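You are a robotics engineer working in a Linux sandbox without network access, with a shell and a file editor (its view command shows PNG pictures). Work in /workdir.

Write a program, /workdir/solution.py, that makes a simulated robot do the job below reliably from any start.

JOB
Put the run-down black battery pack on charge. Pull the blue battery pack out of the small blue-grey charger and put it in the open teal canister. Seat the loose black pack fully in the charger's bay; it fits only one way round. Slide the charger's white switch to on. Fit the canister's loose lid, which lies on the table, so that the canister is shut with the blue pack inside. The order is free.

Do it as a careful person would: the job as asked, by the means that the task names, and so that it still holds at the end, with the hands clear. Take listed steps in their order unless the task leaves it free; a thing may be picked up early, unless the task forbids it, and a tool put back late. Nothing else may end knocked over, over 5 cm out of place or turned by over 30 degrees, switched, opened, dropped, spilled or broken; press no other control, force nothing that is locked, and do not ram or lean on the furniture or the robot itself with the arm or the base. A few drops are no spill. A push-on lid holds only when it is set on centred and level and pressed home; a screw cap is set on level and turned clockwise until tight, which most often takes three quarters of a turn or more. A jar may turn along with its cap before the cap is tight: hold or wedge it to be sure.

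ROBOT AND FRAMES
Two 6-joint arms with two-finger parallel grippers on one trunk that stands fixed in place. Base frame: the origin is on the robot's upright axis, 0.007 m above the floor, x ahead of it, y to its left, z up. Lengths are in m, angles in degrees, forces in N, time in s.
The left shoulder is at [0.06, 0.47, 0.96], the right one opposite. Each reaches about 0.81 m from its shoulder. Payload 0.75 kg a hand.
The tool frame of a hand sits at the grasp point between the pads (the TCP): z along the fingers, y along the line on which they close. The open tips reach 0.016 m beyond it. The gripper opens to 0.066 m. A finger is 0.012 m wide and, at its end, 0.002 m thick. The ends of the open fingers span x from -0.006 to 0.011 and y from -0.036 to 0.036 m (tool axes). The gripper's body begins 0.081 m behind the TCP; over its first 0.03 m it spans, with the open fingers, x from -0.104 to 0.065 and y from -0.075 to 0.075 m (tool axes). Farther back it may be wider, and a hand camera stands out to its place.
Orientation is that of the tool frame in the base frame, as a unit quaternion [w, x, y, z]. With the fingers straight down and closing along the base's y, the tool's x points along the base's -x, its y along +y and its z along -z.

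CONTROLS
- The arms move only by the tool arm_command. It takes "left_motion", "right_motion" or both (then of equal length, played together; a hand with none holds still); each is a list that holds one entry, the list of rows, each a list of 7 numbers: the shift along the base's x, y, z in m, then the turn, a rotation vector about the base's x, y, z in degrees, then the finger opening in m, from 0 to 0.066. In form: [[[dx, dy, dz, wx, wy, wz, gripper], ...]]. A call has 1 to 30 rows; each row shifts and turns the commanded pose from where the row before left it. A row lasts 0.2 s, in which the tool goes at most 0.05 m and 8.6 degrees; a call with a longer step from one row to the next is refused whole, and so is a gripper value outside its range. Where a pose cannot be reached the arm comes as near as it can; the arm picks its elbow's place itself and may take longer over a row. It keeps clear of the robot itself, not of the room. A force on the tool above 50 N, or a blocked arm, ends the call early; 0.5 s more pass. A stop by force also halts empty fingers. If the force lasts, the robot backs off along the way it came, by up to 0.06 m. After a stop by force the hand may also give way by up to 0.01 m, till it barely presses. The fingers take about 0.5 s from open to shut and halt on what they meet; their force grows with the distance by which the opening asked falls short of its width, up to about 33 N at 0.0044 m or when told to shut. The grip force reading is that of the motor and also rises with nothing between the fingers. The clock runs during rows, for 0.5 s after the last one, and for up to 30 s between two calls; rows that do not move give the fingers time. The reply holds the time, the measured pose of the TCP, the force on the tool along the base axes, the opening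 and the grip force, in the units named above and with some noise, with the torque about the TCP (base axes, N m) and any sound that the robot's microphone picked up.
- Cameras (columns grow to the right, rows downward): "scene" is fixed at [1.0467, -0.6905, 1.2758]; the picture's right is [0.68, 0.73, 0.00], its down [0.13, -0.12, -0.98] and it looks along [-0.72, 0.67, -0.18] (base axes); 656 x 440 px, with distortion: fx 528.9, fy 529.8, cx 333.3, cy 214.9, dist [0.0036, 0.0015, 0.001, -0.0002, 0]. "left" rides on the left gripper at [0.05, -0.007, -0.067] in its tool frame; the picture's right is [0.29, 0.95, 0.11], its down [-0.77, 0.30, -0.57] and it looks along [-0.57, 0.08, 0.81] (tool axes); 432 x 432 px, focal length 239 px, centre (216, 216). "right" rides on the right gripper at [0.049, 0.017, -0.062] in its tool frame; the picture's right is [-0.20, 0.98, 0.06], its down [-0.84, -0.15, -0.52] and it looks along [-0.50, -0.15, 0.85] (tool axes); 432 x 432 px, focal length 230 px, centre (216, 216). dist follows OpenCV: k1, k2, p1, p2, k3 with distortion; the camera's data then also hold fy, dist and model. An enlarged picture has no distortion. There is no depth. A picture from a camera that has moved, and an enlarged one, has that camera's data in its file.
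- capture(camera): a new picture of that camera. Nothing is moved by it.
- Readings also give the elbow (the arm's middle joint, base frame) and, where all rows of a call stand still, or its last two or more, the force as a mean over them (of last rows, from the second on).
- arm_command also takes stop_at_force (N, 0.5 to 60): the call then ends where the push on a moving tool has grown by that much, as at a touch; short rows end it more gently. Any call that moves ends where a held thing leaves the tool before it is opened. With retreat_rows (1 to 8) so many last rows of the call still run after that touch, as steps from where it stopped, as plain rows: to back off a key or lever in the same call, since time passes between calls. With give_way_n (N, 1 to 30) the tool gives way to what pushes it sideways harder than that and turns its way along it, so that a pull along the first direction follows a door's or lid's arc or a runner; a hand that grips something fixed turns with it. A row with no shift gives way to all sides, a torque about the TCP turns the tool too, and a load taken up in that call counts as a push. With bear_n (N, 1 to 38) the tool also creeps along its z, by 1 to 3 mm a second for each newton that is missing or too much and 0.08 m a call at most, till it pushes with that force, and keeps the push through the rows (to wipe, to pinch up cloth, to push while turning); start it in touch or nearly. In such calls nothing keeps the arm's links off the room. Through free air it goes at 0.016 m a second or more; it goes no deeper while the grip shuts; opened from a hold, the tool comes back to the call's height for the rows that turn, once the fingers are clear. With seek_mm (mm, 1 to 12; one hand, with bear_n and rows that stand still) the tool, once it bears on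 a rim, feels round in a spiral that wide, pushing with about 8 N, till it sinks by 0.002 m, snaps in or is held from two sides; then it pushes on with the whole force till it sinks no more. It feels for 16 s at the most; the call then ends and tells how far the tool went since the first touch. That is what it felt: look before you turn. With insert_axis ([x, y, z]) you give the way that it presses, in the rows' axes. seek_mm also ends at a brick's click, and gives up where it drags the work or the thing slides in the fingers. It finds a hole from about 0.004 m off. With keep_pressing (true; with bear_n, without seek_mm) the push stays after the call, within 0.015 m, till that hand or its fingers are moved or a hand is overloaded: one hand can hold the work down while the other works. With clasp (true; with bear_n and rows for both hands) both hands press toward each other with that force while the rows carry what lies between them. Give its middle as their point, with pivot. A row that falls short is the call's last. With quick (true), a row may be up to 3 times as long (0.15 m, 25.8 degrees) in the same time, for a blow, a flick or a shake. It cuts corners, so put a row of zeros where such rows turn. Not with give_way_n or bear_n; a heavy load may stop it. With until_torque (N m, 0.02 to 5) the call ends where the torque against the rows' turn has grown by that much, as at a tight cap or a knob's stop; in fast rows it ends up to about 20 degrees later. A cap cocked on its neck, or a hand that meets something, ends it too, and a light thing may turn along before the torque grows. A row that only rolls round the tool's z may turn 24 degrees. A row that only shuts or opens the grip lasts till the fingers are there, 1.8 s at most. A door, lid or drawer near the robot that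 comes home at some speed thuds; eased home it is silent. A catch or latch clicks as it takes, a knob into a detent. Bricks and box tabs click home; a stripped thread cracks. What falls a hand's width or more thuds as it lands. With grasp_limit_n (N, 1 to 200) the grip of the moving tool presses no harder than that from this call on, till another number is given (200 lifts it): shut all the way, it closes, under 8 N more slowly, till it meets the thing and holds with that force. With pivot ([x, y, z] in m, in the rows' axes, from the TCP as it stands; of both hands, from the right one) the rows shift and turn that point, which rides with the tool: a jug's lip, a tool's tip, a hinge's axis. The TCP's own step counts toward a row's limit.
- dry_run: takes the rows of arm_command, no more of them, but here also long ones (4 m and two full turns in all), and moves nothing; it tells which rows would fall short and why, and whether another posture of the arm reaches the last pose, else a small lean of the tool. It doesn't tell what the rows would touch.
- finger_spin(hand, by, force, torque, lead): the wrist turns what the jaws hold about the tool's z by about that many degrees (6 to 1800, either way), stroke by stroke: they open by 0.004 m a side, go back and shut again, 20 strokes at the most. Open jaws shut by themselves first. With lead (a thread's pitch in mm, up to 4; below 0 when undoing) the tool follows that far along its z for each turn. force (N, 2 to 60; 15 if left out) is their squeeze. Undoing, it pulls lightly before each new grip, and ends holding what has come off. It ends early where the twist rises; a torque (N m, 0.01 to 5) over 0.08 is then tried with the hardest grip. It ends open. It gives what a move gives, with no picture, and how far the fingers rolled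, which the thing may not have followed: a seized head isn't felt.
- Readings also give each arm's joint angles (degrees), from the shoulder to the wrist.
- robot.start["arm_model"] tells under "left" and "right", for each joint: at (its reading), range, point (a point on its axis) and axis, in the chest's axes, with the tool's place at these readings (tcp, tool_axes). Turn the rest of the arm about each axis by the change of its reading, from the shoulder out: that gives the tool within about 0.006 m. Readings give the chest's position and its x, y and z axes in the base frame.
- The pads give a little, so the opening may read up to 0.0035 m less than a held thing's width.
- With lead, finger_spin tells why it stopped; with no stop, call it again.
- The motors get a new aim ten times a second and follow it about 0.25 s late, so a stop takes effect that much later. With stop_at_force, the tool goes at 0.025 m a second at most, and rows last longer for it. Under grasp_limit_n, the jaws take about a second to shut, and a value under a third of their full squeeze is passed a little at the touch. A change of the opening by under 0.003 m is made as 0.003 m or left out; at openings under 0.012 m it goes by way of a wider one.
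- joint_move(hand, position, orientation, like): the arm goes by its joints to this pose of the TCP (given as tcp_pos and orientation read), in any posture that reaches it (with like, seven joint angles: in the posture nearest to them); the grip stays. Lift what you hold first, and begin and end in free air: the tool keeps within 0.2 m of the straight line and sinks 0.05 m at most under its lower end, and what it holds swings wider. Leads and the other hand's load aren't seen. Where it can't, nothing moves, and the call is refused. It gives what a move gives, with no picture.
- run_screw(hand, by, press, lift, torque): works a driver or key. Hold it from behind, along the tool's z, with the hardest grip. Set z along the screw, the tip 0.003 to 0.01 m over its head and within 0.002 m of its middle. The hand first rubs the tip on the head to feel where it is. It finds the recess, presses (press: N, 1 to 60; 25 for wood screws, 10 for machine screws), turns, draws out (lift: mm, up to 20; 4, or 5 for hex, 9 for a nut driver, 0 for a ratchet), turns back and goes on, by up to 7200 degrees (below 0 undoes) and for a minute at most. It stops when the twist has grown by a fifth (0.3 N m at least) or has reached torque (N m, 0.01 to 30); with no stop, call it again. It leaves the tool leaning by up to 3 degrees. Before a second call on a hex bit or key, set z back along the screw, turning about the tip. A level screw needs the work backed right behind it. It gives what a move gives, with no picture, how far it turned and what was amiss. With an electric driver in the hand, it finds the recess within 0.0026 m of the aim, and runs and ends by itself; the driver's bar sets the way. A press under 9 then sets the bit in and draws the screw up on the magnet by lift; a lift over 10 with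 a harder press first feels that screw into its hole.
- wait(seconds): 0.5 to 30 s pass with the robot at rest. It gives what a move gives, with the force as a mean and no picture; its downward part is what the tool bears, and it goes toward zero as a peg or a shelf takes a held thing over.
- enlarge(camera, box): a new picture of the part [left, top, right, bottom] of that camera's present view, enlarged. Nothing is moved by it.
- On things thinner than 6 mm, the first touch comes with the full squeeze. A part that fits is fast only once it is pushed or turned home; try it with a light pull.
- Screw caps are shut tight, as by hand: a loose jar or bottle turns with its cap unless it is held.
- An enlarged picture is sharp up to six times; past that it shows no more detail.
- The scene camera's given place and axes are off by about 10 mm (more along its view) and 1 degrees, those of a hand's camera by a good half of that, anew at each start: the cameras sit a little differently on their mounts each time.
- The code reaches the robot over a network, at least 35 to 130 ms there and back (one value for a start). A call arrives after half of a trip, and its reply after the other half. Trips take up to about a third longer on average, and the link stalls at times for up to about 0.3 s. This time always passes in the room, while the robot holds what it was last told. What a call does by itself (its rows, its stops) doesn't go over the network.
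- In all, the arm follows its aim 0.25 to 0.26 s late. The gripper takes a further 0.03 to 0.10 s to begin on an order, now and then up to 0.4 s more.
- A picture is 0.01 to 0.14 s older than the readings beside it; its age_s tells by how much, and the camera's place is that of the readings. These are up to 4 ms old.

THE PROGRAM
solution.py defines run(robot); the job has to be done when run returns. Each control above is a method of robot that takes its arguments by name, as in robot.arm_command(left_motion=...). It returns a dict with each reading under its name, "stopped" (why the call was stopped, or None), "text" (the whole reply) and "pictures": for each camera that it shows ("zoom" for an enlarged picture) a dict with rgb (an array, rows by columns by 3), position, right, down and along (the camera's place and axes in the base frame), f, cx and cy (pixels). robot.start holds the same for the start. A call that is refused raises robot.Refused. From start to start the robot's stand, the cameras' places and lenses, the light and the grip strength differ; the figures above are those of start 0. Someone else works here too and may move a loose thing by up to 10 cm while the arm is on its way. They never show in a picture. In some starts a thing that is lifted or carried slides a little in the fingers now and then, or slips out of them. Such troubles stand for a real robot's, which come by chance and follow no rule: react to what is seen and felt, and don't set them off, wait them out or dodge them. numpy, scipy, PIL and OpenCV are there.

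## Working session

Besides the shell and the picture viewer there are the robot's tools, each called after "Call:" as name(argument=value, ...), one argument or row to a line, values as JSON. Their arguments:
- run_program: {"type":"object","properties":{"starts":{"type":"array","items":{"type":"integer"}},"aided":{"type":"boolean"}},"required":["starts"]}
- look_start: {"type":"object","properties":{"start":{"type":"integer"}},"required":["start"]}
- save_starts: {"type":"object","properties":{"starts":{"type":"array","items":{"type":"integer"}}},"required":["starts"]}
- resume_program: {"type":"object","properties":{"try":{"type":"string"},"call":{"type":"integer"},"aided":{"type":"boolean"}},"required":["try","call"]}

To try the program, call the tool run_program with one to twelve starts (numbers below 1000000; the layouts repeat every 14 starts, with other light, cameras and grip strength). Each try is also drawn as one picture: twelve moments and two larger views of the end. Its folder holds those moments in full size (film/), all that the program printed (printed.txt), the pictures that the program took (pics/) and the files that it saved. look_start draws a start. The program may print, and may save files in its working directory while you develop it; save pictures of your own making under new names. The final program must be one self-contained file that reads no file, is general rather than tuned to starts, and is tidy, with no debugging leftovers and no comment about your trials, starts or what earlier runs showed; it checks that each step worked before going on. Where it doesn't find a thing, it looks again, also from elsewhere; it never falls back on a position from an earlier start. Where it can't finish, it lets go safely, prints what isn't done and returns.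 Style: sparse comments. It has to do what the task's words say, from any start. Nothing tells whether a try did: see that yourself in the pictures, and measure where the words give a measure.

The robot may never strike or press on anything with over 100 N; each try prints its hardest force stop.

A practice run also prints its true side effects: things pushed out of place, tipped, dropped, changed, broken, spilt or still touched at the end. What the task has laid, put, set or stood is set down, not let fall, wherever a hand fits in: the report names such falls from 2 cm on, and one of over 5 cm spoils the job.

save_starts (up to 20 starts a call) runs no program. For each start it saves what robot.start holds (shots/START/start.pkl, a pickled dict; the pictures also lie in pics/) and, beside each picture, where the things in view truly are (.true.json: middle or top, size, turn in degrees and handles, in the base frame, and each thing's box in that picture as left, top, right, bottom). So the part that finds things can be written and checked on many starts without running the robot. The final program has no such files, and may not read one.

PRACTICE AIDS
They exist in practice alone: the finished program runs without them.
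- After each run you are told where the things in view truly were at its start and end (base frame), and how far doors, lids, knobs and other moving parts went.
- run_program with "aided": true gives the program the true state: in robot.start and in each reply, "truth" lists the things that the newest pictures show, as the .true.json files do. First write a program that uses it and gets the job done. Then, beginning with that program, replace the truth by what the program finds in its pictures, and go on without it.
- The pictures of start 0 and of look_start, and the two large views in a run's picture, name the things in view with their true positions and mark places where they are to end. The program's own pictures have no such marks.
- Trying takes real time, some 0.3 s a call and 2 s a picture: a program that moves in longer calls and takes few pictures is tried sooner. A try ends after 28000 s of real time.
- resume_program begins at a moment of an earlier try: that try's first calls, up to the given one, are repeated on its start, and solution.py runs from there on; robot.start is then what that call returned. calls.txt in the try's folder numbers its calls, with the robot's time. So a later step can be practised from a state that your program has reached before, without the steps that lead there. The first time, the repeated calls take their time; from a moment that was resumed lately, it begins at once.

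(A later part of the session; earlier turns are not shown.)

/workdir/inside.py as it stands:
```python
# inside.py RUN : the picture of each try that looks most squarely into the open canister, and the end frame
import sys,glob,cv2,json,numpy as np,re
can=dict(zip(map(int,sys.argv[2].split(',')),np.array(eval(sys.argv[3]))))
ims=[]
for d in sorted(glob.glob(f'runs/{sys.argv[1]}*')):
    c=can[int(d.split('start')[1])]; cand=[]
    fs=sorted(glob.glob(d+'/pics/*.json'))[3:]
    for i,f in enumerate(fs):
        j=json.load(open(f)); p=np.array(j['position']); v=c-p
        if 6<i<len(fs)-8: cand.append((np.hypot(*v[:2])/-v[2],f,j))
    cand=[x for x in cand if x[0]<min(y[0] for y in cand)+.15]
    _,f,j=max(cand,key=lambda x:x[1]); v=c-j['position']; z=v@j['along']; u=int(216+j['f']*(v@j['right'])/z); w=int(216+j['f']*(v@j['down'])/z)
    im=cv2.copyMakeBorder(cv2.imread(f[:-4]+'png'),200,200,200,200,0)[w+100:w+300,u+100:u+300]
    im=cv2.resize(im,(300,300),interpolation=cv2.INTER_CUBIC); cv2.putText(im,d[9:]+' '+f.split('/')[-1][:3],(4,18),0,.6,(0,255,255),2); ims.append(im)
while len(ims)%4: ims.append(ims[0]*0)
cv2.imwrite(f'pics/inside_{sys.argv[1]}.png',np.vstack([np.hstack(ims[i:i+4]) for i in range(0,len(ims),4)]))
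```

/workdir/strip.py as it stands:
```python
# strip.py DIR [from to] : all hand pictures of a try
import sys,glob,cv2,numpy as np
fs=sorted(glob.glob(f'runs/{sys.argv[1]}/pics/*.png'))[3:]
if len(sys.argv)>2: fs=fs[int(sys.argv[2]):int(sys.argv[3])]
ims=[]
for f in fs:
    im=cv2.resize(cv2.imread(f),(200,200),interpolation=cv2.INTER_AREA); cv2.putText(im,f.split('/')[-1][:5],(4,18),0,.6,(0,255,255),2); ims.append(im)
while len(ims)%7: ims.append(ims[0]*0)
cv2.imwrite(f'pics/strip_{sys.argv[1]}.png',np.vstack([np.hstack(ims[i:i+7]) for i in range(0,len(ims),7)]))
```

View /workdir/pics/strip_049_start40076.png

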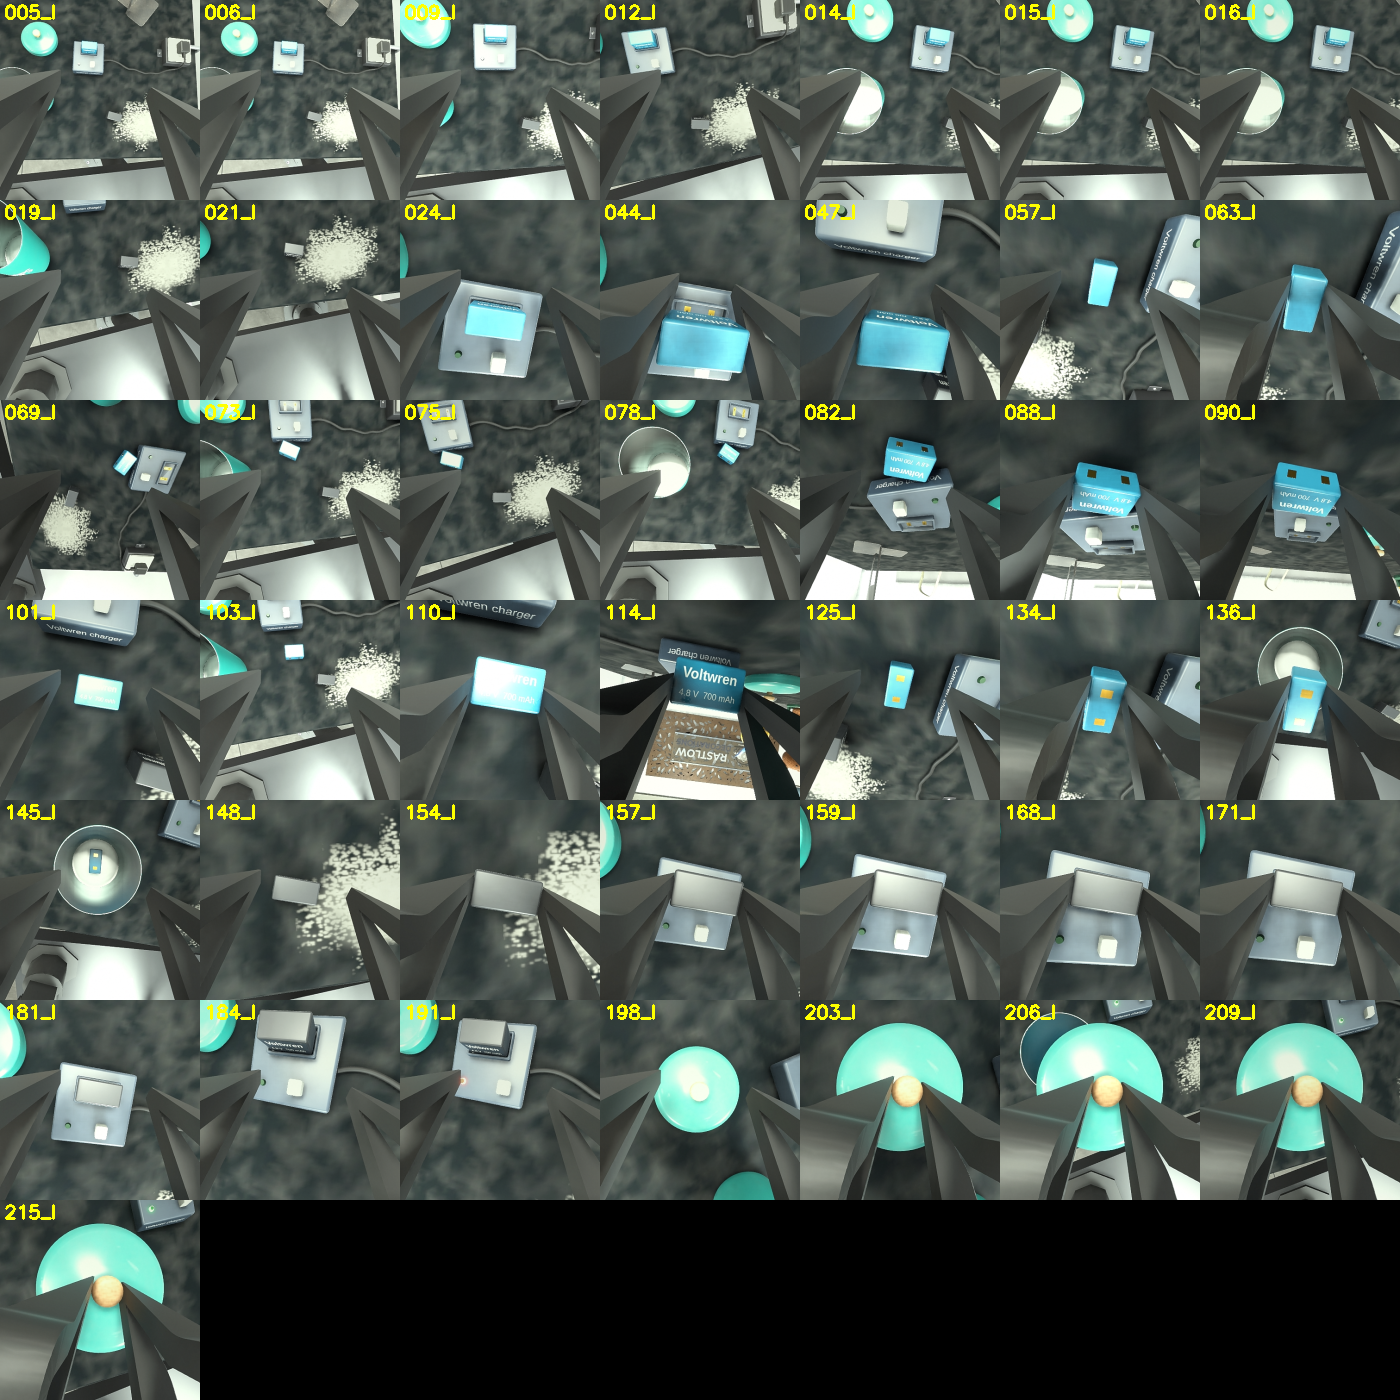

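```bash
cd /workdir && sed -i "s/if 6<i<len(fs)-8:/if 6<i<len(fs)-8 and v[2]<-.08:/" inside.py && python3 inside.py 049 2074,13075,40076,91077,150078,260079,370080,480081,590082,700083,810084,920085 "[[.433,-.004,.964],[.491,-.097,.96],[.459,.36,.97],[.428,.341,.974],[.42,-.021,.977],[.468,-.045,.96],[.485,-.101,.966],[.428,.341,.974],[.413,0,.974],[.491,-.097,.96],[.433,-.004,.964],[.454,.265,.964]]"; for d in runs/048* runs/049*; do echo "$d joint_moves at: $(grep joint_move $d/calls.txt | awk '{printf $1" "}')"; done; grep -hv "s arm_command$\|s capture$\|s joint_move$" runs/04[89]*/calls.txt | head
```

```text
runs/048_start62 joint_moves at: 1 108 
runs/048_start63 joint_moves at: 1 113 
runs/048_start64 joint_moves at: 1 54 
runs/048_start65 joint_moves at: 1 95 
runs/048_start66 joint_moves at: 1 121 123 
runs/048_start67 joint_moves at: 1 90 103 118 
runs/048_start68 joint_moves at: 1 132 
runs/048_start69 joint_moves at: 1 
runs/048_start70 joint_moves at: 1 
runs/048_start71 joint_moves at: 1 
runs/048_start72 joint_moves at: 1 110 112 
runs/048_start73 joint_moves at: 1 94 
runs/049_start13075 joint_moves at: 1 
runs/049_start150078 joint_moves at: 1 120 
runs/049_start2074 joint_moves at: 1 100 
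runs/049_start260079 joint_moves at: 1 31 
runs/049_start370080 joint_moves at: 1 
runs/049_start40076 joint_moves at: 1 56 162 
runs/049_start480081 joint_moves at: 1 
runs/049_start590082 joint_moves at: 1 119 121 
runs/049_start700083 joint_moves at: 1 70 
runs/049_start810084 joint_moves at: 1 96 
runs/049_start91077 joint_moves at: 1 115 
runs/049_start920085 joint_moves at: 1 
```

View /workdir/pics/inside_049.png

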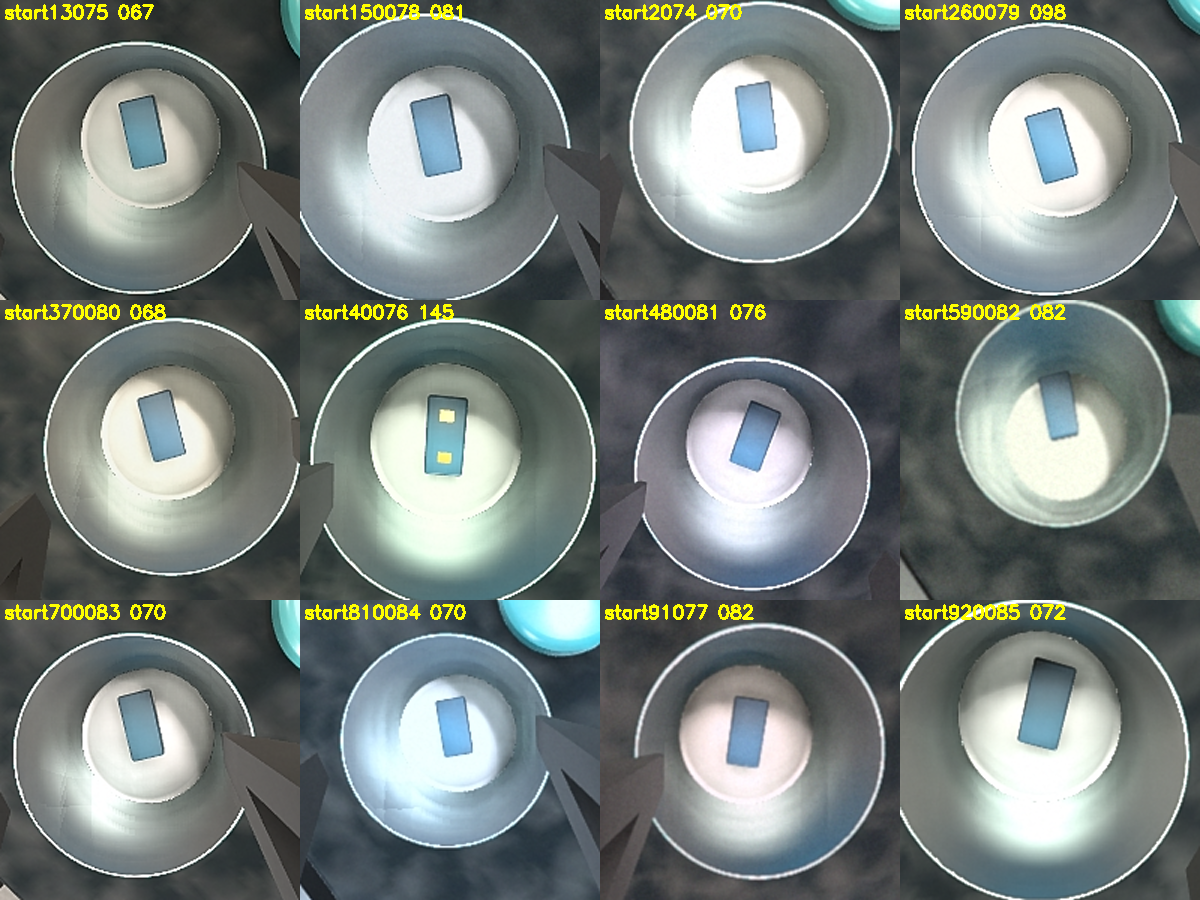

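```bash
cd /workdir && python3 strip.py 048_start67 20 34 && python3 strip.py 049_start260079 5 19 && python3 strip.py 049_start700083 11 25 && python3 -c "
import cv2,numpy as np
cv2.imwrite('pics/slips.png',np.vstack([cv2.imread(f'pics/strip_{n}.png') for n in ('048_start67','049_start260079','049_start700083')]))"
```

```text
(no output)
```

View /workdir/pics/slips.png

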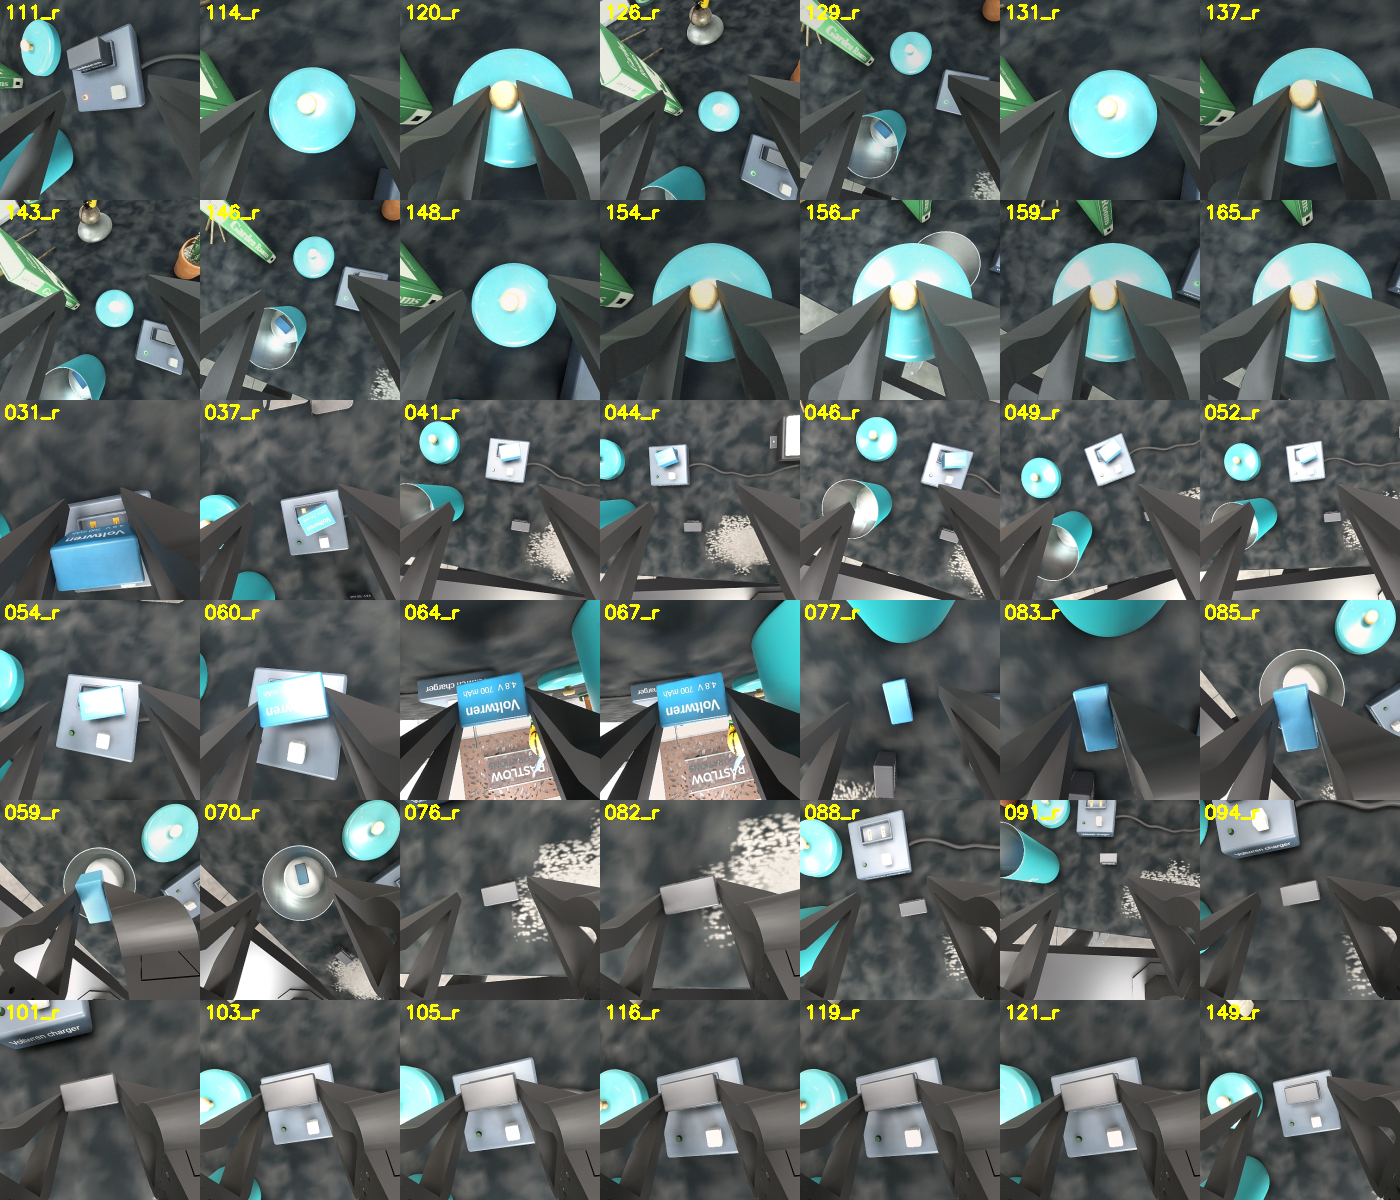

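```bash
cd /workdir && cmp solution.py runs/049_start2074/solution.py && echo same; grep -n "open(\|pickle\|truth\|print(\|dbg\|import " solution.py; echo ---; grep -n "#" solution.py | cut -c1-170; python3 -m pyflakes solution.py 2>&1 | head
```

```text
same
2:import contextlib
3:import copy
4:import itertools
6:import cv2
7:import numpy as np
8:from scipy.spatial.transform import Rotation
1673:                print(f"Not done: {words}.")
1680:                print(f"Not done: {words} ({trouble}).")
---
86:# ---------------------------------------------------------------- pictures and edge fitting
405:# ---------------------------------------------------------------- the arms
415:    # start (x, y from the pad, distance from the tip), direction, length
419:    # distance from the tip, x from and to, y from and to
468:    # how far the command has to lead a joint that turns backward, and one that turns forward
471:    STIFFNESS = np.array([100, 265, 310, 105, 115, 10])  # N m / rad
472:    UPRIGHT = np.array([1, 1, 0.72, 0.8, 0.8, 0.8])  # the joints' shares in a hard push, of which the shoulder loses most
488:        self.offsets = np.zeros(9)  # of the six joint readings, then of the camera's turn on its mount
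721:# ---------------------------------------------------------------- the things
724:BAY = np.array([0.02, 0, 0.0337])  # foot of a seated pack in the charger's frame, whose x points to its rear
829:        self.slots.update({name: np.arange(4) + 4 * i + 19 for i, name in enumerate(names)})  # x, y, yaw, size error
885:# ---------------------------------------------------------------- seeing things and getting about
900:        self.way_round = {}  # a pack looks alike from both sides, so its yaw is taken to be the one nearer to this
1189:# ---------------------------------------------------------------- picking up and putting down
1384:# ---------------------------------------------------------------- the job
1515:            self.way_round["black pack"] += 180  # it does not fit this way round
1647:            if lid.tilt > 4:  # its low side is over the rim and draws the canister in under it
python3.13: No module named pyflakes
```

```bash
cd /workdir && python3 - <<'E'
import ast,re
s=open('solution.py').read(); t=ast.parse(s); names=set()
for n in ast.walk(t):
    if isinstance(n,(ast.FunctionDef,ast.ClassDef)): names.add(n.name)
    if isinstance(n,ast.Name) and isinstance(n.ctx,ast.Store): names.add(n.id)
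    if isinstance(n,ast.Attribute) and isinstance(n.ctx,ast.Store): names.add(n.attr)
used={n.id for n in ast.walk(t) if isinstance(n,ast.Name) and isinstance(n.ctx,ast.Load)}|{n.attr for n in ast.walk(t) if isinstance(n,ast.Attribute) and isinstance(n.ctx,ast.Load)}
print('never read:',sorted(names-used))
E
grep -n "surprise" solution.py
```

```text
never read: ['_', '__call__', '__getitem__', '__matmul__', 'run']
871:            self.surprise = error @ weight @ error
872:            if self.surprise < (40 if moved else 20):
```

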